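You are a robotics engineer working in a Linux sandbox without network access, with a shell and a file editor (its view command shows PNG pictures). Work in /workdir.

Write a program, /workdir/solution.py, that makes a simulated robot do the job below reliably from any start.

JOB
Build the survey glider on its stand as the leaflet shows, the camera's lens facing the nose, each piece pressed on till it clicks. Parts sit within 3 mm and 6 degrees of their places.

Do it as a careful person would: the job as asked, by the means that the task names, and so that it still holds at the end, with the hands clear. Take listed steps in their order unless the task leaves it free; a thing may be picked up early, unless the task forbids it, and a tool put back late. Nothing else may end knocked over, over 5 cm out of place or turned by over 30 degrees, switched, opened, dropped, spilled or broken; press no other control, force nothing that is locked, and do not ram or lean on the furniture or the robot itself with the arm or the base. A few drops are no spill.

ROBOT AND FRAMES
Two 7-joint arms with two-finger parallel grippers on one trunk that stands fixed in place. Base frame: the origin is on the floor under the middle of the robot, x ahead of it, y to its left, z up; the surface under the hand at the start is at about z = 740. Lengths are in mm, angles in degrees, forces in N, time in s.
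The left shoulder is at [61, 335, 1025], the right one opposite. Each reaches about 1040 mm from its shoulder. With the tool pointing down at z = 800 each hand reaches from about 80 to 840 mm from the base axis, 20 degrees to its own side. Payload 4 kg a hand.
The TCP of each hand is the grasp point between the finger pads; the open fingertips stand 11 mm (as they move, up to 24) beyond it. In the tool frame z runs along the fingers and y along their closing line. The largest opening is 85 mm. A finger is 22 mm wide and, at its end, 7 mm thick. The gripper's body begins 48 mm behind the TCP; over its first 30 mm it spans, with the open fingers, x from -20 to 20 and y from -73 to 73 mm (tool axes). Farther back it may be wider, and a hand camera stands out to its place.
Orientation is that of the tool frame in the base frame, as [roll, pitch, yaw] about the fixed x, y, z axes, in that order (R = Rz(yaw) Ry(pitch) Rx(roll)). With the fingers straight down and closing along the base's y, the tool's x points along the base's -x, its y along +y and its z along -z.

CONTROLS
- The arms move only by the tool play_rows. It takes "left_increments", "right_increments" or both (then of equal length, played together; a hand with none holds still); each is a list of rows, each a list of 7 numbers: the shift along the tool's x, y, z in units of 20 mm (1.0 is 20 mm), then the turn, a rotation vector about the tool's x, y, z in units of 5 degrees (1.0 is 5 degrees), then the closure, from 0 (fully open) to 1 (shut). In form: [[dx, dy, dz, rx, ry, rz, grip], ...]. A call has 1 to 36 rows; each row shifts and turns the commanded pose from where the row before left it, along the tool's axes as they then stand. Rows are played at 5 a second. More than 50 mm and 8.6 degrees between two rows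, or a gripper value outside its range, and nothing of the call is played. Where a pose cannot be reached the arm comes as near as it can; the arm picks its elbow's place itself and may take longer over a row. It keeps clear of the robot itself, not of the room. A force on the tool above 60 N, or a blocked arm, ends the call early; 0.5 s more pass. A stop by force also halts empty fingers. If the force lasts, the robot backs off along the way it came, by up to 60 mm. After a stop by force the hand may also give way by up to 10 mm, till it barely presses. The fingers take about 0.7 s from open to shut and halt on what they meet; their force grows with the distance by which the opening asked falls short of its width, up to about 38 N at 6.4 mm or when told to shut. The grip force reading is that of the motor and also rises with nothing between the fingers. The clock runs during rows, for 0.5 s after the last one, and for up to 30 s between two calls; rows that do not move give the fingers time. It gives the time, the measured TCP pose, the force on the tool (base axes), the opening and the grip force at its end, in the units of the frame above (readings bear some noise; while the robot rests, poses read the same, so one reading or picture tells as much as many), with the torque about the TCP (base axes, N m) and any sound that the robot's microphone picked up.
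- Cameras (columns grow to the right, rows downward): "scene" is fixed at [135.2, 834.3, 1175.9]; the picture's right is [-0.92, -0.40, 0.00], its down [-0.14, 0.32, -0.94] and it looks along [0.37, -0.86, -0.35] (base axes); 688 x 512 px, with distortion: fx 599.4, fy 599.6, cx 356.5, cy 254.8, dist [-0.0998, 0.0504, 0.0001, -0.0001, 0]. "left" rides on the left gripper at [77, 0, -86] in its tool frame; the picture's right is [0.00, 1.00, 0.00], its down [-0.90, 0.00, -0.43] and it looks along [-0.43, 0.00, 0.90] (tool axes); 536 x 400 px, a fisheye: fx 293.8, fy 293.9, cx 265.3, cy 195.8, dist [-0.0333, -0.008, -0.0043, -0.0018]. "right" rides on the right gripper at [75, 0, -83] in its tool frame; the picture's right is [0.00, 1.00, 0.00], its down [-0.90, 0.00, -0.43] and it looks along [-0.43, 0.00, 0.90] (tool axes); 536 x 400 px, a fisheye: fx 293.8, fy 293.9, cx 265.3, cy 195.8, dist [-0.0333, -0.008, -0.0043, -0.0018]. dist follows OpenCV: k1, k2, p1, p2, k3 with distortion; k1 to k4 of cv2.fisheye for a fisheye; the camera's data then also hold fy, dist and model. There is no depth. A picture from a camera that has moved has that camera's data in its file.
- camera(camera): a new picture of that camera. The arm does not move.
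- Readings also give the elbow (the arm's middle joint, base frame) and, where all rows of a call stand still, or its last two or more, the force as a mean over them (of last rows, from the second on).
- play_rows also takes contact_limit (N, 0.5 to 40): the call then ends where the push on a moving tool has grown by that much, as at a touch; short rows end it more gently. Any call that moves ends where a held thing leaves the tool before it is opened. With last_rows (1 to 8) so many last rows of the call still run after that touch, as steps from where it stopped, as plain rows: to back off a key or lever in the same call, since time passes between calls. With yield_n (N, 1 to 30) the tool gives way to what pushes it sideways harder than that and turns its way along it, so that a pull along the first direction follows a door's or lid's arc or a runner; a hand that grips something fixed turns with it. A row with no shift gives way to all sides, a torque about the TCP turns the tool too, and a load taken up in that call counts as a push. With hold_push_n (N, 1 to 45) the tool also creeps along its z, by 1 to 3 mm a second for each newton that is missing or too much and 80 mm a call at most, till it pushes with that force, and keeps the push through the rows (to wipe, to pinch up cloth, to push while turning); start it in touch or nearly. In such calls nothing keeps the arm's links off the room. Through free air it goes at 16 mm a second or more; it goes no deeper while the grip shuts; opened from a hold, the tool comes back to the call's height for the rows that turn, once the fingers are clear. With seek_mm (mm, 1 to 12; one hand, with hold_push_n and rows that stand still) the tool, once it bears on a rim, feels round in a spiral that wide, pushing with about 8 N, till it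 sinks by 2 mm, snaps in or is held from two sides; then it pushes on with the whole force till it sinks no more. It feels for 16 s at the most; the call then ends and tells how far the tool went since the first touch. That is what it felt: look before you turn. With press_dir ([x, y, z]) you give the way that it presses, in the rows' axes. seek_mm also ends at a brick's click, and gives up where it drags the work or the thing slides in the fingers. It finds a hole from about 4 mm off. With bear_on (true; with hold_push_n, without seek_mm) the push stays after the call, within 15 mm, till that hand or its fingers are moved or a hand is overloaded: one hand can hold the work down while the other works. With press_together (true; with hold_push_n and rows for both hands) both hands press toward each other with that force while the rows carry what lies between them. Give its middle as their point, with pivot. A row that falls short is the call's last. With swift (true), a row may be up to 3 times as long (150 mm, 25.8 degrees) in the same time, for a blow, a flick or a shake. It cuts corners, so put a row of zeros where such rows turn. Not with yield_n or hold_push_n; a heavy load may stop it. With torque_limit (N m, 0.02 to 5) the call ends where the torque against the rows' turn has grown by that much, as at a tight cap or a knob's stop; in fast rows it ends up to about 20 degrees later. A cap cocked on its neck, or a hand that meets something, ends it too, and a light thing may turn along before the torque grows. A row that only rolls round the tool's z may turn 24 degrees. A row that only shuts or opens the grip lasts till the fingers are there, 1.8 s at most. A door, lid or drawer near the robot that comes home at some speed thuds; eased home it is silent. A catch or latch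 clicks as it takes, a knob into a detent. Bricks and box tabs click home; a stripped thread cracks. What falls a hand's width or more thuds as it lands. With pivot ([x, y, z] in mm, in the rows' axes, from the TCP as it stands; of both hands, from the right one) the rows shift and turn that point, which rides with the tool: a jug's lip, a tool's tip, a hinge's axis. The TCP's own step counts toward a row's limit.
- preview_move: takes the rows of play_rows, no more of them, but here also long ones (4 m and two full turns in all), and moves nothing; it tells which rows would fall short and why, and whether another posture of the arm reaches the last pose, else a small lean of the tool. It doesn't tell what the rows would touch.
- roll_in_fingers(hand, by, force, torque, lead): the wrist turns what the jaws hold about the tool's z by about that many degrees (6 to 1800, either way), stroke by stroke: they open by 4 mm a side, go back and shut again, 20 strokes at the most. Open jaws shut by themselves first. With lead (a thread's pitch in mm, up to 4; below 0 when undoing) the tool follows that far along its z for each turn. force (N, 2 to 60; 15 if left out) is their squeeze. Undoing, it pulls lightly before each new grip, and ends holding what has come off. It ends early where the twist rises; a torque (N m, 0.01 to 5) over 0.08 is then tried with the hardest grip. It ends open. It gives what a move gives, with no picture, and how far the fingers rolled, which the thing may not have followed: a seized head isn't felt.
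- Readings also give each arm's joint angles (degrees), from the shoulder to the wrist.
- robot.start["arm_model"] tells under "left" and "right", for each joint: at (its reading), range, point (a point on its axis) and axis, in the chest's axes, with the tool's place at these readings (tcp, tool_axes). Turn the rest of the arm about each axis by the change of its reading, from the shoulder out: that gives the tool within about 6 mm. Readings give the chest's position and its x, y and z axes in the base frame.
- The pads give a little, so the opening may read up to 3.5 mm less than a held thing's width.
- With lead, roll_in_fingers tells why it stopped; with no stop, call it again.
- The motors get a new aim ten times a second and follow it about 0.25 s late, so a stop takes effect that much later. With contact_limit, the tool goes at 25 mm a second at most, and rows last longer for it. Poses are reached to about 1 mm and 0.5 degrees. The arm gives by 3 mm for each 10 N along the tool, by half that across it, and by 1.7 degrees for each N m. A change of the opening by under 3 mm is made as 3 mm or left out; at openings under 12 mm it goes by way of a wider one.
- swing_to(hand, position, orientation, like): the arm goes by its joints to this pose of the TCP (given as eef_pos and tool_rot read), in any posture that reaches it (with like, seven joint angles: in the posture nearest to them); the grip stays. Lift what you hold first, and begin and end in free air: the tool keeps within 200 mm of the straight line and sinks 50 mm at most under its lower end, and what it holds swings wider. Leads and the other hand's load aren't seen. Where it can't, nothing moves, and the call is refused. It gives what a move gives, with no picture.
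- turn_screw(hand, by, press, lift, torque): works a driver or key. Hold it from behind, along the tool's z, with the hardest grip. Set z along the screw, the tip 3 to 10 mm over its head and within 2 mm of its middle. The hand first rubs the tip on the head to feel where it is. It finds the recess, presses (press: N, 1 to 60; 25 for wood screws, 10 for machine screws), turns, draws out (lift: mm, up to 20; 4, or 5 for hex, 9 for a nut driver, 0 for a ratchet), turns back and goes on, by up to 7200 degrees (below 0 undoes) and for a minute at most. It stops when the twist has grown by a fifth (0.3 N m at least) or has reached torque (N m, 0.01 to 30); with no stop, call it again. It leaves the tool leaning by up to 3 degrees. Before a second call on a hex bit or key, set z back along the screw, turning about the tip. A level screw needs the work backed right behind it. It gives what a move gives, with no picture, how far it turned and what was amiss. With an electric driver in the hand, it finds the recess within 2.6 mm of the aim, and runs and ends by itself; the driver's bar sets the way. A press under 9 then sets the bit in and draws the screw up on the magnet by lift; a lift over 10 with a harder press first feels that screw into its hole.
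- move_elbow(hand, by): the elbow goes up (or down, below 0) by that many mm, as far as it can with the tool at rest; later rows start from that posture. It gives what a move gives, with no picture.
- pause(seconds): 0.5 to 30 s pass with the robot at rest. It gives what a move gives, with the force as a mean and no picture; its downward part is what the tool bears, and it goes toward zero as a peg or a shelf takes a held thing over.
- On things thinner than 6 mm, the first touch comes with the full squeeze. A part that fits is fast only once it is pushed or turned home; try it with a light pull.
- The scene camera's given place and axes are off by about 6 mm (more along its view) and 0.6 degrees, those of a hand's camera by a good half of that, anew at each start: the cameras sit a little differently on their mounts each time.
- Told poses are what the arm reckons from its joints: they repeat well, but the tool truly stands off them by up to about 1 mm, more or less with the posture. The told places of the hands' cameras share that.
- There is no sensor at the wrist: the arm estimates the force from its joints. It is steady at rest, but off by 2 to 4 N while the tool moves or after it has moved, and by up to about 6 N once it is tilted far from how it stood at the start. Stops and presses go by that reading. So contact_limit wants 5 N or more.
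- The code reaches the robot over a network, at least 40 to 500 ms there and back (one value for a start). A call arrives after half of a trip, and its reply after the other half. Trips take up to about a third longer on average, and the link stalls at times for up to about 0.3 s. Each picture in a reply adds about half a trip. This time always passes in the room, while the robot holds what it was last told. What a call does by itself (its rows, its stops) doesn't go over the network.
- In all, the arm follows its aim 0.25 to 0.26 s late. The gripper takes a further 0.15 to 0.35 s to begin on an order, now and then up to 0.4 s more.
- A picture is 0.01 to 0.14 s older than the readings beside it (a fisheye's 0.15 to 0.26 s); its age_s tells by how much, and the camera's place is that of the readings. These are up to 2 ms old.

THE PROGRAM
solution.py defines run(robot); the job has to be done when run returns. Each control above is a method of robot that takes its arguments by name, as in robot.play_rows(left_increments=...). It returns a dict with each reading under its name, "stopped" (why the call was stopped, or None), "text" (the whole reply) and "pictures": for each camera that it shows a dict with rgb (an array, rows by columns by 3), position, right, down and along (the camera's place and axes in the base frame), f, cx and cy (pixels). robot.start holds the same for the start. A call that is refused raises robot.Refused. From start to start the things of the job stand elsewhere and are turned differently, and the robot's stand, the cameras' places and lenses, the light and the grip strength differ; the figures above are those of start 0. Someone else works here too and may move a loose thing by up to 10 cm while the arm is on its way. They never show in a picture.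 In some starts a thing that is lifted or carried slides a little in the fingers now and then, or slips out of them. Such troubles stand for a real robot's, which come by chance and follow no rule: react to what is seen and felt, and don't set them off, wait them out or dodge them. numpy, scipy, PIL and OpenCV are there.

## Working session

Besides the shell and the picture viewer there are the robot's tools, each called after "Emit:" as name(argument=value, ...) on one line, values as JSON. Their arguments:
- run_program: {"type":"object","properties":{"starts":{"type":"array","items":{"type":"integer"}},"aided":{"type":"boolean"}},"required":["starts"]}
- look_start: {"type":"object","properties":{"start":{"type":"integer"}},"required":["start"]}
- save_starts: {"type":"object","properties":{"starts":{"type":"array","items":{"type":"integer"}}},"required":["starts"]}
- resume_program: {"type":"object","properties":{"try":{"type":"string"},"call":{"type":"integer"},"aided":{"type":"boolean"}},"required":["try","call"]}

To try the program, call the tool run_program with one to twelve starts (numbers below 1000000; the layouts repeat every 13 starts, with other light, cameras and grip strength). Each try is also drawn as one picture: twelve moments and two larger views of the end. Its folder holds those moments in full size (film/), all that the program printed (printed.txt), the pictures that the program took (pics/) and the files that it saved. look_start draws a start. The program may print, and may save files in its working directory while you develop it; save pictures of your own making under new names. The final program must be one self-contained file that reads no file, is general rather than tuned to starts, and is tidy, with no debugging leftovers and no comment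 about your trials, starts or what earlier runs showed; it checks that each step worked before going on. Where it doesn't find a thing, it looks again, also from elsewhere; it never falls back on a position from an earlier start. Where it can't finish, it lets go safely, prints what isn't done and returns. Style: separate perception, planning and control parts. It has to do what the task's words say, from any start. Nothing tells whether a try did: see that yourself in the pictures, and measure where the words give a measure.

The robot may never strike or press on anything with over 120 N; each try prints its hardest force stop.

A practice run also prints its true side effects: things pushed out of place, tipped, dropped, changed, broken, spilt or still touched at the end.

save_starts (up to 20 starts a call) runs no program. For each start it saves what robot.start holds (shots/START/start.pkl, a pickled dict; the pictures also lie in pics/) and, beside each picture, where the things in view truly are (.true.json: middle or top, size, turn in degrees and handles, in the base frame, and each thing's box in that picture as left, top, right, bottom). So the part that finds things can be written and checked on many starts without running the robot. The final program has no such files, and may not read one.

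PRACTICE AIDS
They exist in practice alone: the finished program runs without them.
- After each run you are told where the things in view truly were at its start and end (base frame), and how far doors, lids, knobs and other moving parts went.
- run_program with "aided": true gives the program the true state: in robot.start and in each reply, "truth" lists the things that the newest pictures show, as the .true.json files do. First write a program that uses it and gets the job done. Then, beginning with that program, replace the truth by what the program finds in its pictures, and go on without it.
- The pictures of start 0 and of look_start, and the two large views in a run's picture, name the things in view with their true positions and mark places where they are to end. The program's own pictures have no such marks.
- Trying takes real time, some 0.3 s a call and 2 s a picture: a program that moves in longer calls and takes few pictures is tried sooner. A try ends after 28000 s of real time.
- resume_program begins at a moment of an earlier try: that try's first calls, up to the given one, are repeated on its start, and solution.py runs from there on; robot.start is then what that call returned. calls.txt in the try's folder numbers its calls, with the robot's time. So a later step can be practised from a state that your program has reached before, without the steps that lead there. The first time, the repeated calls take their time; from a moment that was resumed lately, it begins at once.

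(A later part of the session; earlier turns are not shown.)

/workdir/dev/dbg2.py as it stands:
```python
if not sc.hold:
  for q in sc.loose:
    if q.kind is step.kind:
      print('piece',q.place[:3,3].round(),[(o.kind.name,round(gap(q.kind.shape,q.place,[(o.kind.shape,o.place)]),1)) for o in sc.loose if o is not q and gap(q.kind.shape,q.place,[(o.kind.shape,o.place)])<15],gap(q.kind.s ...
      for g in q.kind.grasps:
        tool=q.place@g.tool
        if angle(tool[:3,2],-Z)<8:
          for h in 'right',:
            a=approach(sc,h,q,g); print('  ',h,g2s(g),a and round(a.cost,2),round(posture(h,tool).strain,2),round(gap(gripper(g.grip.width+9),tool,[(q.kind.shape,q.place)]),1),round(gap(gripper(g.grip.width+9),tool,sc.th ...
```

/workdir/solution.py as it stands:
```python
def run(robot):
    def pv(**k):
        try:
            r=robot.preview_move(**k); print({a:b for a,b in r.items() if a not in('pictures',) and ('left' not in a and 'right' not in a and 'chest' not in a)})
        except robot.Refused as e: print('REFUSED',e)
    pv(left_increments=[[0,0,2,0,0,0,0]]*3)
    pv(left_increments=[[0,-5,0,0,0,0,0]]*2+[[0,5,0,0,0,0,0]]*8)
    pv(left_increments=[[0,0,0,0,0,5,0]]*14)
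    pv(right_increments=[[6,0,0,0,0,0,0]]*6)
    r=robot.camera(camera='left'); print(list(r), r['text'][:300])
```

```bash
cd /workdir && cat src/c2_search.py dev/hooks.py dev/build.py dev/sub.py
```

```text
# ======================================================================================================
# Perception: finding things
# ======================================================================================================

def calibrate_on_pads(views):
    """Shifts the common mount of one open hand's views till the finger pads stand where the pictures show them."""
    rest = Shape([solid for i, solid in enumerate(fingers(85).solids) if i not in (0, 5)])
    pads = Body(PADS, np.eye(4), (6, 6, 6, 0.01, 0.01, 0.01))
    fit([pads], [view.seen_from(np.eye(4), [(rest, np.eye(4))]) for view in views], reaches=(20, 12, 6, 3, 2))
    for view in views:
        view.mount = shift(-pads.place[:3, 3]) @ view.mount


def calibrate_on_board(board, view_sets):
    """Turns each hand's mount about the pads till all views agree on the board. Gives the board's pose."""
    body = Body(Shape(BOARD.solids + RACK.solids), board, (5, 5, 0.1, 0.01, 0.01, 2))
    fit([body], sum(view_sets, []), reaches=(6, 4, 3),
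        loose=[(views, (0.01, 0.01, 0.01, 0.1, 0.1, 0.1)) for views in view_sets])
    return body.place


def top_view(views, colour, corner, cell, size):
    """A map of the board's plane: for each cell, how much of the views that show it see the colour there (0 to 1)."""
    cells = np.dstack([pixel_grid(size) * cell + corner, np.full(size, BOARD_TOP)])
    total, weight = np.zeros(size), np.full(size, 1e-3)
    for view in views:
        pixels = view.project(cells).astype(np.float32)
        free = view.uncovered([]).astype(np.float32)
        share = cv2.remap(free, pixels, None, cv2.INTER_NEAREST) * unit(view.eye - cells)[..., 2] ** 4
        total, weight = total + share * cv2.remap(view.alike(colour), pixels, None, cv2.INTER_LINEAR), weight + share
    return (total / weight).astype(np.float32)


def find_board(views):
    """The pose of the board, with x pointing away from the robot, or None."""
    corner, cell = np.array([0.0, -800.0]), 5.0
    green, tried = top_view(views, "board", corner, cell, (320, 220)), []
    for yaw in range(-30, 31, 2):
        points = np.dstack([(pixel_grid((201, 141)) - (70, 100)) * cell, np.zeros((201, 141))])
        inside, near = (over_board(points, turn(Z * yaw), margin) for margin in (-4, 25))
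        _, score, _, at = cv2.minMaxLoc(cv2.matchTemplate(green, (2.0 * inside - near).astype(np.float32), cv2.TM_CCORR))
        tried.append((score, shift((*(np.add(at, (70, 100)) * cell + corner), BOARD_TOP)) @ turn(Z * yaw)))
    board = Body(Shape(BOARD.solids + RACK.solids), max(tried, key=lambda entry: entry[0])[1], (30, 30, 0.01, 0.01, 0.01, 10))
    fit([board], views, reaches=(20, 10, 5, 3))
    return board.place if board.support > 0.2 else None


def find_leaflet(views, board):
    """The pose of the leaflet, which leans on its easel behind the board."""
    across, up = np.meshgrid(np.linspace(-1.15, 1.15, 17), np.linspace(-0.15, 1.15, 11))
    points = np.stack([148 * up, 210 * across, 8 + 257 * up], -1).reshape(-1, 3)
    sign = np.where((np.abs(across) < 1) & (up > 0) & (up < 1), 1.0, -1.0).ravel()
    places = [board @ shift((x, y, TABLE_TOP - BOARD_TOP)) @ turn(Z * yaw) for x in range(130, 280, 15)
              for y in range(-210, 211, 20) for yaw in range(-20, 21, 5)]
    points, scores = np.array([apply(place, points) for place in places]), 0.0
    for view in views:
        paper = (cv2.blur(view.alike("white"), (7, 7)) - 0.35) * view.uncovered([])
        seen = cv2.remap(paper, view.project(points).astype(np.float32), None, cv2.INTER_NEAREST)
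        scores = scores + seen @ sign
    leaflet = Body(LEAFLET, places[np.argmax(scores)], (15, 15, 0.01, 0.01, 0.01, 5))
    fit([leaflet], views, reaches=(12, 6, 3))
    return leaflet.place


def over_board(points, board, margin=0.0):
    return (np.abs(apply(inverse(board), points)[..., :2]) < np.add((150, 390), margin)).all(-1)


def ground_level(points, board, margin=0.0):
    return np.where(over_board(points, board, margin), BOARD_TOP, TABLE_TOP)


def filled(view, colour):
    """The likeness of a view's pixels to a colour, with the beam's holes and rings filled in."""
    size = 15 if colour == "red" else 3
    return cv2.morphologyEx(view.alike(colour), cv2.MORPH_CLOSE, cv2.getStructuringElement(cv2.MORPH_ELLIPSE, (size,) * 2))


def patches(view, colour, free, board):
    """The pixels of each patch of a colour on or near the board."""
    mask = cv2.morphologyEx(((filled(view, colour) > 0.5) & free).astype(np.uint8), cv2.MORPH_OPEN, np.ones((3, 3), np.uint8))
    count, labels, stats, _ = cv2.connectedComponentsWithStats(mask)
    for label in np.nonzero(stats[1:, cv2.CC_STAT_AREA] >= 40)[0] + 1:
        pixels = np.argwhere(labels == label)[:, ::-1]
        points = view.ground(pixels, BOARD_TOP + 8)
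        keep = over_board(points, board @ shift(X * 60), 160) & (unit(view.eye - points)[:, 2] > 0.6)
        if keep.sum() >= 40:
            yield pixels[keep]


def stencils(view, shape, place, zoom):
    """Pictures of a shape, one for each of its colours: +1 on it, -1 just around it. Also their corner's pixel."""
    solids = sorted(shape.solids, key=lambda solid: -np.linalg.norm(apply(place, solid.centre) - view.eye))
    polygons = [view.patch(solid, place) * zoom for solid in solids]
    corner = np.floor(np.vstack(polygons).min(0)) - 3
    size = (np.ceil(np.vstack(polygons).max(0)) + 4 - corner).astype(int)
    covered = np.zeros(size[::-1], np.uint8)
    for polygon in polygons:
        cv2.fillConvexPoly(covered, ((polygon - corner) * 8).round().astype(np.int32), 1, shift=3)
    rim = cv2.dilate(covered, np.ones((5, 5), np.uint8)) - covered
    return (covered - 0.7 * rim).astype(np.float32), corner


def guesses(view, kind, pixels, free, board):
    """Resting poses in which a kind of piece would cover a patch, best first."""
    spot = view.ground(pixels.mean(0), BOARD_TOP + 8)
    size = kind.shape.radius * view.focal[0] / np.linalg.norm(spot - view.eye)
    if not 0.08 * size ** 2 < len(pixels) < 14 * size ** 2:
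        return []
    zoom = min(1.0, 30 / size)
    low, high = (pixels.min(0) - 2 * size - 12) * zoom, (pixels.max(0) + 2 * size + 12) * zoom
    picture = cv2.warpAffine(cv2.GaussianBlur((filled(view, kind.colour) - 0.5) * free, (0, 0), 0.4 / zoom),
                             np.array([[zoom, 0, -low[0]], [0, zoom, -low[1]]]), tuple(np.ceil(high - low).astype(int)))
    found = []
    for rank, up in enumerate(kind.ups):
        rest = shift((*spot[:2], ground_level(spot, board)))
        tried = []
        for yaw in np.linspace(0, 360, 4 * int(np.clip(kind.shape.radius / 5, 6, 18)), endpoint=False):
            place = rest @ turn(Z * yaw) @ kind.resting(up)
            stencil, corner = stencils(view, kind.shape, place, zoom)
            if (np.array(stencil.shape) <= picture.shape).all():
                _, score, _, at = cv2.minMaxLoc(cv2.matchTemplate(picture, stencil, cv2.TM_CCORR))
                middle = apply(place, kind.shape.centre)
                moved = view.ground(view.project(middle) + (at + low - corner) / zoom, middle[2])
                tried.append((2 * score / np.abs(stencil).sum(), yaw, shift(moved - middle) @ place))
        kept = []
        for score, yaw, place in sorted(tried, key=lambda entry: -entry[0]):
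            if score > 0.3 and len(kept) < (4 if rank == 0 else 2) and not any(similar(kind, place, p) for _, p in kept):
                kept.append((score - 0.03 * (rank > 0), place))
        found += kept
    found.sort(key=lambda entry: -entry[0])
    return [place for score, place in found if score > found[0][0] - 0.15]


def similar(kind, a, b):
    """Whether two poses of a piece differ so little that a fit would lead from one to the other."""
    return any(distance < 10 and twist < 35
               for distance, twist in (apart(a @ twin, b, kind.shape.centre) for twin in kind.twins))


def best_views(views, shape, place, count=4):
    """Those of the views that show a placed shape, nearest first."""
    middle = apply(place, shape.centre)
    showing = [view for view in views if view.shows(view.project(middle), 12)]
    return sorted(showing, key=lambda view: np.linalg.norm(middle - view.eye))[:count]


def refine(kind, place, views, blockers, slack=(15, 15, 4, 5, 5, 20)):
    """The fitted body of a piece that lies near a pose."""
    body = Body(kind.shape, place, slack)
    views = best_views(views, kind.shape, place)
    if views:
        fit([body], views, blockers, reaches=(8, 4, 3, 2))
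    return body


def end_over_end(kind, place):
    """The pose of a pin with its ends changed over."""
    return place @ turn(Y * 180, kind.shape.centre)


def credit(kind, body):
    """The evidence for a fitted piece, with a bonus if it lies the usual way up."""
    usual = min(angle(body.place[2, :3] @ twin[:3, :3], kind.ups[0]) for twin in kind.twins) < 45
    return body.evidence + 0.03 * body.seen * usual


def remeasure(kind, place, views, blockers):
    """Like refine, but also tries the poses that a fit can't reach: slid along the piece, or turned to look alike."""
    best = refine(kind, place, views, blockers)
    lengthwise = np.eye(3)[np.ptp(kind.shape.corners, axis=0).argmax()]
    for slide in (10, -10):
        if best.support < 0.7:
            rival = refine(kind, best.place @ shift(slide * lengthwise), views, blockers)
            best = rival if rival.evidence > best.evidence + 3 else best
    rivals = [refine(kind, best.place @ turn(vector, kind.shape.centre), views, blockers) for vector in kind.mix_ups]
    return max([best, *rivals], key=lambda body: credit(kind, body) + 3 * (body is best))


def sightings(colour, views, known, board):
    """The patches of a colour that no known (shape, pose) explains, as (view, pixels, free mask), clearest first."""
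    confusing = [(shape, place) for shape, place in known if shape in (LEAFLET, STAND.shape) or shape is not RACK
                 and (colour == "dark" or any(solid.colour == colour for solid in shape.solids))]
    found = []
    for view in views:
        free, whole = view.uncovered(confusing), view.uncovered([], 5)
        for pixels in patches(view, colour, free, board):
            spot = view.ground(pixels.mean(0), BOARD_TOP)
            cut, outside = not whole[pixels[:, 1], pixels[:, 0]].all(), not over_board(spot, board)
            found.append((np.linalg.norm(spot - view.eye) + 200 * cut + 200 * outside, view, pixels, free))
    return [sighting[1:] for sighting in sorted(found, key=lambda sighting: sighting[0])]


def discover(wanted, views, known, board):
    """Finds pieces of one colour beside the known (shape, pose); wanted lists a kind for each piece.

    Gives (kind, body): first the sure finds, then doubtful ones that don't overlap these.
    """
    wanted, sure, doubtful, tried_spots = list(wanted), [], [], []
    for view, pixels, free in sightings(wanted[0].colour, views, known, board):
        while wanted:
            taken = [(kind.shape, body.place) for kind, body in sure]
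            free = free & view.uncovered(taken)
            pixels = pixels[free[pixels[:, 1], pixels[:, 0]]]
            spot = view.ground(pixels.mean(0), BOARD_TOP + 8) if len(pixels) >= 40 else None
            if spot is None or sum(np.linalg.norm(spot - tried_spot) < 15 for tried_spot in tried_spots) >= 2:
                break
            tried_spots.append(spot)
            tried = [(kind, refine(kind, place, views, known + taken)) for kind in KINDS if kind.colour == wanted[0].colour
                     for place in guesses(view, kind, pixels, free, board)]
            kind, body = max(tried, key=lambda entry: credit(*entry), default=(None, None))
            if kind not in wanted or body.support < 0.3:
                break
            body = remeasure(kind, body.place, views, known + taken)
            if body.support < 0.62 or not over_board(body.place[:3, 3], board, 20) and body.support < 0.7:
                doubtful += [(kind, body)] * (body.support > 0.42)
                break
            sure.append((kind, body))
            wanted.remove(kind)
    for kind, body in sorted(doubtful, key=lambda entry: -entry[1].evidence):
        if kind in wanted and gap(kind.shape, body.place, [(k.shape, b.place) for k, b in sure]) > -3:
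            sure.append((kind, body))
            wanted.remove(kind)
    return sure


# ---- DEV HOOKS ----
import pickle as _pk, time as _tm, traceback as _tb, os as _os
_LOG=open('log.txt','w'); _N=[0]; _B=[None]; _FITS=[]; _NF=[0]
def _log(*a): print(f"{_B[0].rig.reading['t']:6.1f}" if _B[0] else '',*a,file=_LOG,flush=True)
def _p(T): return f"{np.round(T[:3,3],1).tolist()}"
def _draw(traces,px=300,pad=14):
    traces=[t for t in traces if len(t.points)]
    if not traces: return np.zeros((px,px,3),np.uint8)
    v=traces[0].view; U=traces[0].pixels(); c=(U.min(0)+U.max(0))/2; half=max(45,(U.max(0)-U.min(0)).max()/2+pad+(25 if len(traces)>1 else 0)); s=px/2/half
    M=np.array([[s,0,px/2-s*c[0]],[0,s,px/2-s*c[1]]])
    im=cv2.warpAffine(v.rgb,M,(px,px),flags=cv2.INTER_CUBIC); im=(255*np.clip(im/260,0,1)**.75).astype(np.uint8)[:,:,::-1].copy()
    for t in traces:
        for u,e,w in zip(t.pixels(),t.edges,t.trust):
            q=u*s+M[:,2]; cv2.circle(im,(int(q[0]*8),int(q[1]*8)),6,(255,0,255) if t is traces[0] else (255,160,0),-1,cv2.LINE_AA,3)
    return im
def _shot(tag,bodies):
    views=[]
    for t in bodies[0].traces or []:
        if t.view not in views: views.append(t.view)
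    for v in views[-2:]:
        im=_draw([t for b in bodies for t in b.traces if t.view is v]); _N[0]+=1
        txt=f"{_N[0]} {tag} "+' '.join(f'{b.support:.2f}' for b in bodies)
        cv2.putText(im,txt,(4,14),0,.45,(0,0,0),3); cv2.putText(im,txt,(4,14),0,.45,(255,255,255),1)
        cv2.imwrite(f'ov_{_N[0]:04d}.jpg',im,[1,88])
    return _N[0]
_fit0=fit
def fit(bodies,*a,**k):
    _NF[0]+=1; _fit0(bodies,*a,**k); _FITS.append(list(bodies)); del _FITS[:-40]
def _wrap(cls,name,before=None,after=None):
    f=getattr(cls,name)
    def g(self,*a,**k):
        c=_tm.process_time(); st=before(self,*a,**k) if before else None
        try: r=f(self,*a,**k)
        except Exception as e:
            if not getattr(e,'_l',0): e._l=1; _log('  EXC',name,repr(e))
            if after and name.startswith('sight'): after(self,None,st,*a,**k)
            raise
        if after: after(self,r,st,*a,**k)
        return r
    setattr(cls,name,g)
def _g(g): return f"{g.grip.tips}{'XYZ'[np.abs(g.grip.closing).argmax()]} lean{g.family[1]}"
def _mv(self,r,st,hand,goal,*a,**k):
    d=apart(self.tool(hand),goal); dj=np.abs(self.joints(hand)-posture(hand,self.tool(hand)).joints).max()
    if not r or self.reading['stopped'] or dj>75 or d[0]>2: _log('   move',hand,_p(goal),'off',np.round(d,1),'dj',round(dj),self.joints(hand).round().tolist(),(self.reading['stopped'] or '').split(';')[0][:90], [l for l in self.reading['text'].split('\n') if 'reach' in l or 'heard' in l])
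_wrap(Rig,'move',after=_mv)
_wrap(Rig,'swing',after=lambda s,r,st,h,g:_log('   swing',h,r))
_play0=Rig.play
def _play(self,hand,rows,**o):
    t0=self.tool(hand)
    try: return _play0(self,hand,rows,**o)
    finally:
        R=self.reading; hl=[l for l in R['text'].split('\n') if 'heard' in l or 'since the first' in l]
        if 'hold_push_n' in o or o.get('contact_limit',0)>20: _log('   PRESS',o.get('hold_push_n'),o.get('seek_mm'),'moved',(self.tool(hand)[:3,3]-t0[:3,3]).round(1),'F',R[hand+'_contact_force'],'w',R[hand+'_grip_width'],hl,(R['stopped'] or '').split(': ',1)[-1].split(';')[0][:60])
        elif hl or np.linalg.norm(R[hand+'_contact_force'])>9 or 'left the' in (R['stopped'] or ''): _log('   note',hand,_p(self.tool(hand)),'F',R[hand+'_contact_force'],'w',R[hand+'_grip_width'],hl,R['stopped'] or '')
Rig.play=_play
_wrap(Builder,'carry_out',before=lambda s,step:(_log('==',step.name,f'cpu {_tm.process_time():.0f}'),_save(s)))
_wrap(Builder,'take',before=lambda s,p,q=None:_log(' take',p.hand,p.piece.kind.name,_p(p.piece.place),_g(p.grasp),f'c{p.cost:.1f} open{p.opening:.0f}','' if q else 'ASIDE'))
_wrap(Builder,'hand_over',before=lambda s,m:_log(' hand_over',_p(m.place),_g(m.grasp),f'c{m.cost:.1f}'))
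_wrap(Builder,'put_down',before=lambda s:_log(' put_down'))
_wrap(Builder,'search',before=lambda s:_log(' search',[p.kind.name for p in s.scene.missing()]))
_wrap(Builder,'seat',before=lambda s,step,seat:_log(' seat',s.scene.hold.hand,_p(s.scene.base@seat)))
_wrap(Builder,'close_on',after=lambda s,r,st,h,k,t,w:_log('  closed',h,s.rig.opening(h),'for',w))
def _idf(s,r,st,views,least): 
    for p in st:
        _log('  found' if p.place is not None else '  not found',p.kind.name,_p(p.place) if p.place is not None else '',p.place[2,:3].round(2) if p.place is not None else '')
_wrap(Builder,'identify',before=lambda s,*a:s.scene.missing(),after=_idf)
_rm0=remeasure; _RM=[]
def remeasure(kind,place,views,blockers):
    b=_rm0(kind,place,views,blockers); _RM.append((kind,place,b)); return b
_tr0=Builder.track
def _track(s,target,views):
    del _RM[:]
    try: _tr0(s,target,views)
    finally:
        if _RM:
            k,p,b=_RM[0]; n=_shot('track',[b]); _log(f'  track#{n}',' | '.join(f"{k.name} {b.support:.2f}/{support_in(b,views[-1]):.2f} d{(apply(b.place,k.shape.centre)-apply(p,k.shape.centre)).round(1).tolist()} a{apart(p,b.place)[1]:.0f}" for k,p,b in _RM[:4]))
Builder.track=_track
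_hb0=held_body; _HB=[None]; _GB=[None]
def held_body(*a): n=_NF[0]; r=_hb0(*a); _HB[0]=r[0]; r[0].n=_NF[0]-n; return r
_rp0=is_reversed; _RP=['']
def is_reversed(body,*a):
    r=_rp0(body,*a); _RP[0]=f' flip{_FITS.pop()[0].evidence-body.evidence:.0f}'; return r
_gb0=glider_body
def glider_body(*a): _GB[0]=_gb0(*a); return _GB[0]
def _sh(s,r,st,*hands,with_glider=False):
    H=s.scene.hold; b=_HB[0]
    if b is None: _log('  held: glider lost',_GB[0].support,_shot('glider',[_GB[0]])); return
    bs=[b]
    if with_glider:
        g=copy.copy(_GB[0]); g.traces=[copy.copy(t) for t in g.traces]; bs.append(g)
        for t,u in zip(g.traces,b.traces): t.view=u.view
    n=_shot('held',bs); d=H.inside@inverse(st[0]); x=''
    if with_glider and s.scene.base is not None:
        rel=inverse(s.scene.base)@b.place; x=f" G{g.support:.2f} d{(s.scene.base[:3,3]-st[1][:3,3]).round(1).tolist()} @{_p(rel)} tilt{angle(rel[:3,2],Z):.1f} yaw{np.degrees(np.arctan2(rel[1,0],rel[0,0])):.1f}"
    _log(f'  held#{n}',''.join(h[0] for h in hands),[round(support_in(b,t.view),2) for t in b.traces],f'n{b.n}',(apply(d,15*Z)-15*Z).round(1).tolist(),turn_between(np.eye(4),d).round(1).tolist(),x+_RP[0]); _RP[0]=''
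def _shb(s,*a,**k): _HB[0]=None; return s.scene.hold.inside.copy(),s.scene.base
_wrap(Builder,'sight_held',before=_shb,after=_sh)
_sb0=seated_body
def seated_body(step,place,views,blockers):
    g=_GB[0]; b=_sb0(step,place,views,blockers); n=_shot('seated',[b,g]); _log(f'  seated#{n}',round(b.support,2),round(g.support,2),_p(inverse(place)@b.place),turn_between(place,b.place).round(1).tolist()); return b
def _state(s):
    sc=s.scene; H=sc.hold
    return dict(call=_CALLS[0],board=sc.board,leaflet=sc.leaflet,base=sc.base,done=len(STEPS)-len(sc.to_do),loose=[(p.kind.name,p.place) for p in sc.loose],told=s.eyes.told,mount=s.eyes.mount,green=s.eyes.green,aim=s.rig.aim,closure=s.rig.closure,
        hold=H and (H.hand,sc.loose.index(H.piece),H.inside,[i for i,g in enumerate(H.piece.kind.grips) if g.tips==H.grip.tips and (g.closing==H.grip.closing).all()][0],H.passed),reading={k:v for k,v in s.rig.reading.items() if k!='pictures'})
_SF=open('sights.pkl','wb'); _PICS=[]
def _dumped(name):
    f=getattr(Builder,name)
    def g(s,*a,**k):
        st=_pk.dumps(_state(s)); n0=_N[0]; del _PICS[:]
        try: return f(s,*a,**k)
        finally: _pk.dump((name,n0+1,[STEPS.index(x) if isinstance(x,Step) else x for x in a],k,st,list(_PICS)),_SF); _SF.flush()
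    setattr(Builder,name,g)
_dumped('sight_held'); _dumped('sight_seated')
_CALLS=[0]; _JF=open("calls.pkl","wb")
def _save(s):
    st=_state(s)
    _pk.dump(st,open(f'state_{st["done"]:02d}.pkl','wb')); _log('   state',st['done'],'call',_CALLS[0])
class _Counting:
    def __init__(s,r): s.__dict__['r']=r
    def __getattr__(s,n):
        f=getattr(s.r,n)
        if n in('play_rows','swing_to','camera','pause','preview_move','move_elbow'):
            def g(*a,**k):
                r=f(*a,**k); _CALLS[0]+=1
                if 'left_elbow' in r: _pk.dump((n,k,{q:v for q,v in r.items() if q!='pictures'}),_JF); _JF.flush()
                if n=='camera': _PICS.append({h:{**p,'rgb':cv2.imencode('.png',p['rgb'])[1]} for h,p in r['pictures'].items()})
                if n=='move_elbow': _log('   elbow',k,r[k['hand']+'_joint angles'],r['stopped'] or '')
                return r
            return g
        return f
_init0=Builder.__init__
def _init(s,robot):
    if _STATE:
        st=_pk.loads(_STATE); _CALLS[0]=st['call']
        r=robot.play_rows(left_increments=[[0]*6+[st['closure']['left']]]); r['pictures']={h:robot.camera(camera=h)['pictures'][h] for h in SIDE}; robot.__dict__['start']=r
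    _init0(s,robot); _B[0]=s
    if _STATE:
        sc=s.scene; sc.board,sc.leaflet,sc.base=st['board'],st['leaflet'],st['base']; sc.built+=[(q.kind,q.seat) for q in STEPS[:st['done']]]; sc.to_do=STEPS[st['done']:]
        sc.loose=[Piece([k for k in KINDS if k.name==n][0],p) for n,p in st['loose']]; s.eyes.told,s.eyes.mount,s.eyes.green=st['told'],st['mount'],st['green']; s.rig.aim,s.rig.closure=st['aim'],st['closure']; s.survey=lambda:None
        if st.get('hold'): h,i,ins,gi,ps=st['hold']; sc.hold=Hold(h,sc.loose[i],ins,sc.loose[i].kind.grips[gi],ps)
    if _UNTIL: s.scene.to_do=[q for q in s.scene.to_do]
Builder.__init__=_init
_co0=Builder.carry_out
def _co(s,step):
    if _UNTIL is not None and STEPS.index(step)>=_UNTIL: _save(s); raise GiveUp('dev stop')
    return _co0(s,step)
Builder.carry_out=_co
_rc0=Builder.recover; _MIS=[0]
def _rc(s,m,**k):
    _MIS[0]+=1; _pk.dump(_state(s),open(f'mishap_{_MIS[0]}.pkl','wb'))
    if _MIS[0]>9: raise GiveUp('dev: too many mishaps')
    return _rc0(s,m,**k)
Builder.recover=_rc
_run0=run
def run(robot):
    try: _run0(_Counting(robot))
    except Exception: _tb.print_exc(file=_LOG); _LOG.flush(); raise
    _log('end cpu',round(_tm.process_time()))
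"""build.py [final] | [until N] [state FILE]"""
import sys
names=['a_geometry','b_models','c_vision','c2_search','c3_measure','d_arms','e_plan','f_control','g_job']
s=''.join(open(f'/workdir/src/{n}.py').read() for n in names)
import re
s=re.sub(r'\n{2,}# =====',r'\n\n\n# =====',s)
a=sys.argv[1:]
if 'final' not in a:
    until=int(a[a.index('until')+1]) if 'until' in a else None
    state=open(a[a.index('state')+1],'rb').read() if 'state' in a else None
    s+=f'\n_UNTIL={until}\n_STATE={state!r}\n'+open('/workdir/dev/hooks.py').read()
if 'exp' in a: s+=open(a[a.index('exp')+1]).read()
open('/workdir/solution.py','w').write(s); compile(s,'solution.py','exec'); print(len(s.split('\n')),'lines')
def sub(f,a,b,n=1):
    f=f if '/' in f else f'/workdir/src/{f}.py'
    s=open(f).read(); assert s.count(a)>=1,(f,a[:60]); assert n==0 or s.count(a)==1,('many',f,a[:60]); open(f,'w').write(s.replace(a,b))
```

```bash
cd /workdir && cat runs/018_start0/printed.txt | cut -c1-700; cat dev/plan1.py; cat dev/lg.py dev/views.py
```

```text
{'stopped': None, 'text': 'every row is in reach', 'every row is in reach': ''}
{'stopped': None, 'text': 'left hand would fall short: row 10 (row 10: joint 6, 7 at its end (1 is at the shoulder); short by 46.0 mm and 0.0 degrees; another posture of the arm reaches the last pose)'}
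{'stopped': None, 'text': 'left hand would fall short: row 4, 5, 6, 7, 8, 9, 10, 11 (row 4: joint 6, 7 at its end (1 is at the shoulder); short by 1.0 mm and 21.0 degrees; another posture of the arm reaches the last pose)'}
{'stopped': None, 'text': 'every row is in reach', 'every row is in reach': ''}
['stopped', 'text', 'taken', 'pictures'] taken
from tools import *
S=load('a_geometry','b_models','c_vision','c2_search','d_arms','e_plan'); from sol import *
class Arms:
    def __init__(s): s.t={h:home(h) for h in SIDE}; s.o={h:85 for h in SIDE}; s.q={}
    def tool(s,h): return s.t[h]
    def opening(s,h): return s.o[h]
    def joints(s,h):
        if h not in s.q or s.q[h][0] is not s.t[h]: s.q[h]=(s.t[h],posture(h,s.t[h]).joints)
        return s.q[h][1]
mount=pose(frame(np.array([-.9,0,-.43]),np.array([-.43,0,.9]))[:3,:3],(77,0,-86))
def g2s(g): return f"g{g.family[0].tips if 1 else ''}{'XYZ'[np.abs(g.grip.closing).argmax()]} l{g.family[1]}"
for st in map(int,sys.argv[1:]):
    board,leaf,res=pickle.load(open(f'v/det{st}.pkl','rb')); arms=Arms(); sc=Scene(arms); sc.board,sc.leaflet=board,leaf
    for n,p in res:
        if n=='stand': sc.base=p@shift(Z*POST_HEIGHT)
        else: [q for q in sc.loose if q.kind.name==n and q.place is None][0].place=p
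    print('== start',st); moved=[]
    def go(h,goal,op=None):
        global line
        t=time.time(); r=plan_route(sc,h,goal,max(arms.o[h],op or 0))
        if r is None and apart(arms.t[other(h)],home(other(h)))[0]>5: line+=' park'; go(other(h),home(other(h))); r=plan_route(sc,h,goal,max(arms.o[h],op or 0))
        if r is None and apart(arms.t[h],home(h))[0]>5: line+=' SELFPARK'; arms.t[h]=home(h); r=plan_route(sc,h,goal,max(arms.o[h],op or 0))
        if r is None and os.environ.get('WHY'):
            q=arms.joints(h); print('WHY',h,'goal',goal[:3,3].round(),goal[:3,2].round(2),posture(h,goal).joints.round(),round(posture(h,goal).strain,2),'touch',arms_touch({h:goal,other(h):arms.t[other(h)]}))
            for T in between(arms.t[h],goal,20,6)[1:]:
                q2=follow(h,q,[T]); print('   ',None if q2 is None else q2.round(),round(min(gap(s_,p_,sc.obstacles()+sc.hand(other(h))) for s_,p_ in sc.hand(h,T,max(arms.o[h],op or 0)))),arms_touch({h:T,other(h):arms.t[other(h)]}))
                if q2 is None: break
                q=q2
        0; line+=f" [{'NONE' if r is None else len(r)}{'L' if r and any(l for _,l in r) else ''}{' %.0fs'%(time.time()-t) if time.time()-t>2 else ''}]"; arms.t[h]=goal; arms.o[h]=op or arms.o[h]
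    for step in STEPS:
        t0=time.time(); line=f'{step.name[:18]:18}'
        for it in range(12):
            pl=StepPlanner(sc,step)
            if os.environ.get('DBG') and os.environ['DBG'] in step.name: exec(open('dev/dbg2.py').read())
            if not sc.hold:
                mine=[q for q in sc.loose if q.kind is step.kind]; p=pl.pick(mine); aside=overshadowed(sc,step,[q for q in sc.loose if q not in mine and q not in moved])
                if not aside and (not p or p.cost>NUDGING_COST): aside=blocking(sc,mine,[q for q in sc.loose if q not in moved])
                if aside: p=plan_pick(sc,[aside]); moved.append(aside); line+=' ASIDE '+aside.kind.name
                if not p: line+=' NO PICK'; break
                line+=f" pick {p.hand[0]} {g2s(p.grasp)} c{p.cost:.1f}"; go(other(p.hand),home(other(p.hand)),85); go(p.hand,backed_off(p.tool,p.opening,sc.things()),p.opening)
                sc.hold=Hold(p.hand,p.piece,inverse(p.tool)@p.piece.place,p.grasp.grip); p.piece.place=None; arms.t[p.hand]=shift(Z*35)@p.tool; arms.o[p.hand]=p.grasp.grip.width; continue
            H=sc.hold; h=H.hand
            if not aside and H.grip.use==PRESSING and (s:=pl.seating(h,H.inside,H.grip.width)):
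                tool=sc.base@s.seat@inverse(H.inside); line+=f" seat {h[0]} c{s.cost:.1f}"; go(h,shift(Z*(step.stroke+15))@tool)
                v=next(viewpoints(sc,other(h),mount,apply(sc.base@s.seat,Z*(step.stroke+8)),apply(arms.t[h],mount[:3,3])),None)
                if v is None: line+=' NO VIEW'
                else: line+=f" v{posture(other(h),v).strain:.1f}"; go(other(h),v,85)
                if step.kind is BEAM: sc.base=sc.base@s.seat
                sc.to_do.remove(step); sc.built.append((step.kind,step.seat)); sc.loose.remove(H.piece); sc.hold=None; arms.t[h]=shift(Z*70)@tool; arms.o[h]=H.grip.width+10; go(other(h),home(other(h))); break
            if not aside and H.grip.use and (m:=pl.meeting(h,H.inside,H.grip.width,arms.t[h][:3,3])):
                line+=f" meet {g2s(m.grasp)} c{m.cost:.1f} z{m.place[2,3]:.0f}"; go(h,m.place@inverse(H.inside)); go(other(h),m.place@m.grasp.tool@shift(-Z*65),m.grasp.grip.width+14)
                arms.t[other(h)]=m.place@m.grasp.tool; arms.o[other(h)]=m.grasp.grip.width; arms.t[h]=arms.t[h]@shift(-Z*60); arms.o[h]=H.grip.width+12; sc.hold=Hold(other(h),H.piece,inverse(m.grasp.tool),m.grasp.grip); continue
            _p=StepPlanner.pick
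            def pp(self,pcs,*a,**k):
                r=_p(self,pcs,*a,**k)
                if r is None and os.environ.get('PD'): print('fail',pcs[0].place.round(2)[:3].tolist(),(lambda q:q and (q.cost,g2s(q.grasp)))(_p(self,pcs)))
                return r
            StepPlanner.pick=pp; r=plan_put_down(sc); StepPlanner.pick=_p; line+=' PUTDOWN' 
            if r is None: line+=' NONE'; break
            go(h,shift(Z*25)@r@inverse(H.inside)); H.piece.place=r; sc.hold=None
        import re
        if os.environ.get('ALL') or re.search(r'NO|SELF|PUT|c([5-9]|\d\d)\.|l-?[12]0|\ds\]',line) or time.time()-t0>6: print(line,f'({time.time()-t0:.0f}s)',flush=True)
"""lg.py RUN t0 t1 [width]: log lines between sim times"""
import sys,glob,re
d=sorted(glob.glob(f'/workdir/runs/{sys.argv[1]}*'))[-1]; t0,t1=float(sys.argv[2]),float(sys.argv[3]); w=int(sys.argv[4]) if len(sys.argv)>4 else 200
for l in open(d+'/log.txt'):
    try: t=float(l.split()[0])
    except: t=t0
    if t0<=t<=t1 and '   state ' not in l:
        l=re.sub(r'(\d)\.0\b',r'\1',l.rstrip()).replace(', ',',').replace('the force on the tool changed by as much as was asked','LIMIT').replace('it sank and bears again,or is held from two sides','SANK').replace('tool went since the first touch','went'); l=re.sub(' +',' ',l).replace(' []','')
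        print(l[:w])
from replay import *
from PIL import Image
class RunData:
    def __init__(s,run):
        s.d=run_dir(run); s.st=pickle.load(open(sorted(glob.glob(s.d+'/state_*.pkl'))[0],'rb'))
        s.reads=[r for n,k,r in records(s.d+'/calls.pkl')]; s.times={int(l.split()[0]):float(l.split()[1]) for l in open(s.d+'/calls.txt') if l.split()[0].isdigit()}
        s.pics={int(os.path.basename(f).split('_')[0]):f[:-5] for f in glob.glob(s.d+'/pics/*.json') if not os.path.basename(f).startswith('000')}
    def view(s,n):
        f=s.pics[n]; h=f.split('_')[-1]; p=json.load(open(f+'.json')); p['rgb']=np.array(Image.open(f+'.png').convert('RGB'))
        r=[r for r in s.reads if r['t']<=s.times[n]][-1]; b=builder({**s.st,'reading':r}); v=b.eyes.view(h,p); v.n=n; v.hand=h; return v
    def after(s,t,count=1):
        """views taken just after the reading at time t"""
        return [s.view(n) for n in sorted(s.pics) if s.times[n]>=t-.05][:count] if 0 else [s.view(n) for n in [n for n in sorted(s.pics) if s.times[n]>=t-.05][:count]]
    def state(s,t):
        best=None
        for f in sorted(glob.glob(s.d+'/state_*.pkl')+glob.glob(s.d+'/mishap_*.pkl')):
            st=pickle.load(open(f,'rb'))
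            if st['reading']['t']<=t and (best is None or st['reading']['t']>=best['reading']['t']): best=st
        return best
```

```bash
cd /workdir && for r in 014_start3 017_start0 017_start1 017_start2 017_start4; do echo $r; grep -c ' elbow ' runs/$r/log.txt; grep -E '==|end cpu' runs/$r/log.txt | tail -2; wc -l < runs/$r/calls.txt; ls runs/$r/pics/*.png | wc -l; ls -l --time-style=full-iso runs/$r/state_00.pkl runs/$r/log.txt | awk '{print $7}'; done; grep -h 'reach' runs/017*/log.txt | cut -c1-330 | head -20; nproc; uptime
```

```text
014_start3
2
 644.1 == red-tipped wing cpu 75
1101.4 end cpu 93
565
192
15:42:09.977433653
15:10:06.506804706
017_start0
5
 772.8 == tailplane cpu 107
 922.8 end cpu 125
512
168
16:59:07.009628392
16:34:59.539688315
017_start1
9
1607.0 == red-tipped wing cpu 458
1860.2 end cpu 621
806
305
17:27:49.557701046
16:35:09.221567748
017_start2
2
 656.7 == tailplane cpu 78
 823.2 end cpu 89
452
152
16:56:42.073730859
16:34:58.780750962
017_start4
4
 497.5 == short pin in hole 1 cpu 51
 975.2 end cpu 224
415
148
16:57:16.977623751
16:35:03.914609264
 217.3    move left [520.4, -155.2, 900.7] off [36.5 12.6] dj 301 [-2.0, 89.0, -111.0, 84.0, 86.0, 74.0, 175.0]  ['left hand out of reach, approached as far as the arm can: row 23 (row 23: joint 7 at its end (1 is at the shoulder); short by 14.0 mm and 5.0 degrees)']
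 805.6    move left [411.0, -56.0, 932.5] off [77.4  0.4] dj 14 [80.0, 42.0, 7.0, 85.0, 51.0, 87.0, -30.0]  ['left hand out of reach, approached as far as the arm can: row 3 (row 3: the arm would meet the other arm; short by 3.0 mm and 0.0 degrees)']
 820.9    move left [411.0, -56.0, 932.5] off [79.2  0.2] dj 6 [75.0, 42.0, -1.0, 85.0, 55.0, 90.0, -33.0]  ['left hand out of reach, approached as far as the arm can: row 3 (row 3: the arm would meet the other arm; short by 5.0 mm and 0.0 degrees)']
 836.5    move left [411.0, -56.0, 932.5] off [80.1  0.2] dj 2 [71.0, 42.0, -9.0, 85.0, 59.0, 94.0, -35.0]  ['left hand out of reach, approached as far as the arm can: row 3 (row 3: the arm would meet the other arm; short by 6.0 mm and 0.0 degrees)']
 876.5    move left [411.0, -56.0, 932.5] off [80.2  0.3] dj 8 [68.0, 43.0, -15.0, 85.0, 61.0, 96.0, -36.0]  ['left hand out of reach, approached as far as the arm can: row 3 (row 3: the arm would meet the other arm; short by 6.0 mm and 0.0 degrees)']
 891.8    move left [481.0, -56.0, 1032.5] off [36.2  0.4] dj 18 [58.0, 44.0, -26.0, 75.0, 70.0, 103.0, -28.0]  ['left hand out of reach, approached as far as the arm can: row 3 (row 3: the arm would meet the other arm; short by 4.0 mm and 0.0 degrees)']
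 906.1    move left [411.0, -56.0, 932.5] off [82.3  0.2] dj 14 [64.0, 44.0, -21.0, 84.0, 64.0, 99.0, -38.0]  ['left hand out of reach, approached as far as the arm can: row 3 (row 3: the arm would meet the other arm; short by 8.0 mm and 0.0 degrees)']
 306.8    move right [480.0, -370.0, 1060.0] off [59.9 34.6] dj 286 [41.0, 57.0, 113.0, 92.0, -60.0, 117.0, -175.0]  ['right hand out of reach, approached as far as the arm can: row 20 (row 20: joint 6, 7 at its end (1 is at the shoulder); short by 5.0 mm and 3.0 degrees)']
 685.4    move left [424.2, -91.6, 928.0] off [48.7  6.8] dj 22 [74.0, 47.0, 2.0, 82.0, 51.0, 81.0, -28.0]  ['left hand out of reach, approached as far as the arm can: row 12 (row 12: the arm would meet the other arm; short by 11.0 mm and 2.0 degrees)']
 697.1    move left [424.2, -91.6, 928.0] off [50.  7.] dj 20 [72.0, 47.0, 0.0, 82.0, 52.0, 82.0, -29.0]  ['left hand out of reach, approached as far as the arm can: row 12 (row 12: the arm would meet the other arm; short by 12.0 mm and 2.0 degrees)']
 708.8    move left [424.2, -91.6, 928.0] off [48.9  6.9] dj 19 [72.0, 47.0, -0.0, 82.0, 52.0, 82.0, -29.0]  ['left hand out of reach, approached as far as the arm can: row 12 (row 12: the arm would meet the other arm; short by 11.0 mm and 2.0 degrees)']
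 744.1    move left [424.2, -91.6, 928.0] off [58.3  8.1] dj 19 [71.0, 45.0, -1.0, 84.0, 52.0, 81.0, -29.0]  ['left hand out of reach, approached as far as the arm can: row 12 (row 12: the arm would meet the other arm; short by 22.0 mm and 3.0 degrees)']
 753.6    move left [424.2, -91.6, 928.0] off [58.5  8.2] dj 20 [72.0, 45.0, -0.0, 84.0, 52.0, 81.0, -29.0]  ['left hand out of reach, approached as far as the arm can: row 12 (row 12: the arm would meet the other arm; short by 20.0 mm and 3.0 degrees)']
 763.0    move left [424.2, -91.6, 928.0] off [58.4  8.1] dj 21 [72.0, 45.0, 1.0, 84.0, 51.0, 80.0, -28.0]  ['left hand out of reach, approached as far as the arm can: row 12 (row 12: the arm would meet the other arm; short by 22.0 mm and 3.0 degrees)']
 796.5    move left [424.2, -91.6, 928.0] off [58.1  8. ] dj 22 [73.0, 45.0, 1.0, 84.0, 51.0, 80.0, -28.0]  ['left hand out of reach, approached as far as the arm can: row 12 (row 12: the arm would meet the other arm; short by 20.0 mm and 3.0 degrees)']
 805.3    move left [424.2, -91.6, 928.0] off [56.8  8.1] dj 23 [73.0, 45.0, 3.0, 84.0, 50.0, 80.0, -28.0]  ['left hand out of reach, approached as far as the arm can: row 12 (row 12: the arm would meet the other arm; short by 20.0 mm and 3.0 degrees)']
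 809.2    move right [565.9, 124.6, 900.9] off [45.1  0.1] dj 66 [23.0, 76.0, -93.0, 34.0, 81.0, 105.0, 121.0]  ['right hand out of reach, approached as far as the arm can: row 3 (row 3: the arm would meet the other arm; short by 11.0 mm and 0.0 degrees)']
 326.9    move right [393.5, 104.2, 916.9] off [19.5  6.5] dj 26 [69.0, 43.0, -8.0, 85.0, 50.0, 72.0, 46.0]  ['right hand out of reach, approached as far as the arm can: row 12 (row 12: the arm would meet the other arm; short by 20.0 mm and 6.0 degrees)']
 340.5    move right [393.5, 104.2, 916.9] off [34.5  5.2] dj 8 [49.0, 49.0, -43.0, 84.0, 68.0, 92.0, 38.0]  ['right hand out of reach, approached as far as the arm can: row 13 (row 13: the arm would meet the other arm; short by 35.0 mm and 5.0 degrees)']
 350.0    move right [393.5, 104.2, 916.9] off [36.5  5.3] dj 9 [49.0, 50.0, -44.0, 84.0, 68.0, 92.0, 37.0]  ['right hand out of reach, approached as far as the arm can: row 13 (row 13: the arm would meet the other arm; short by 36.0 mm and 5.0 degrees)']
2
 17:42:34 up  5:23,  0 users,  load average: 0.07, 0.44, 0.36
```

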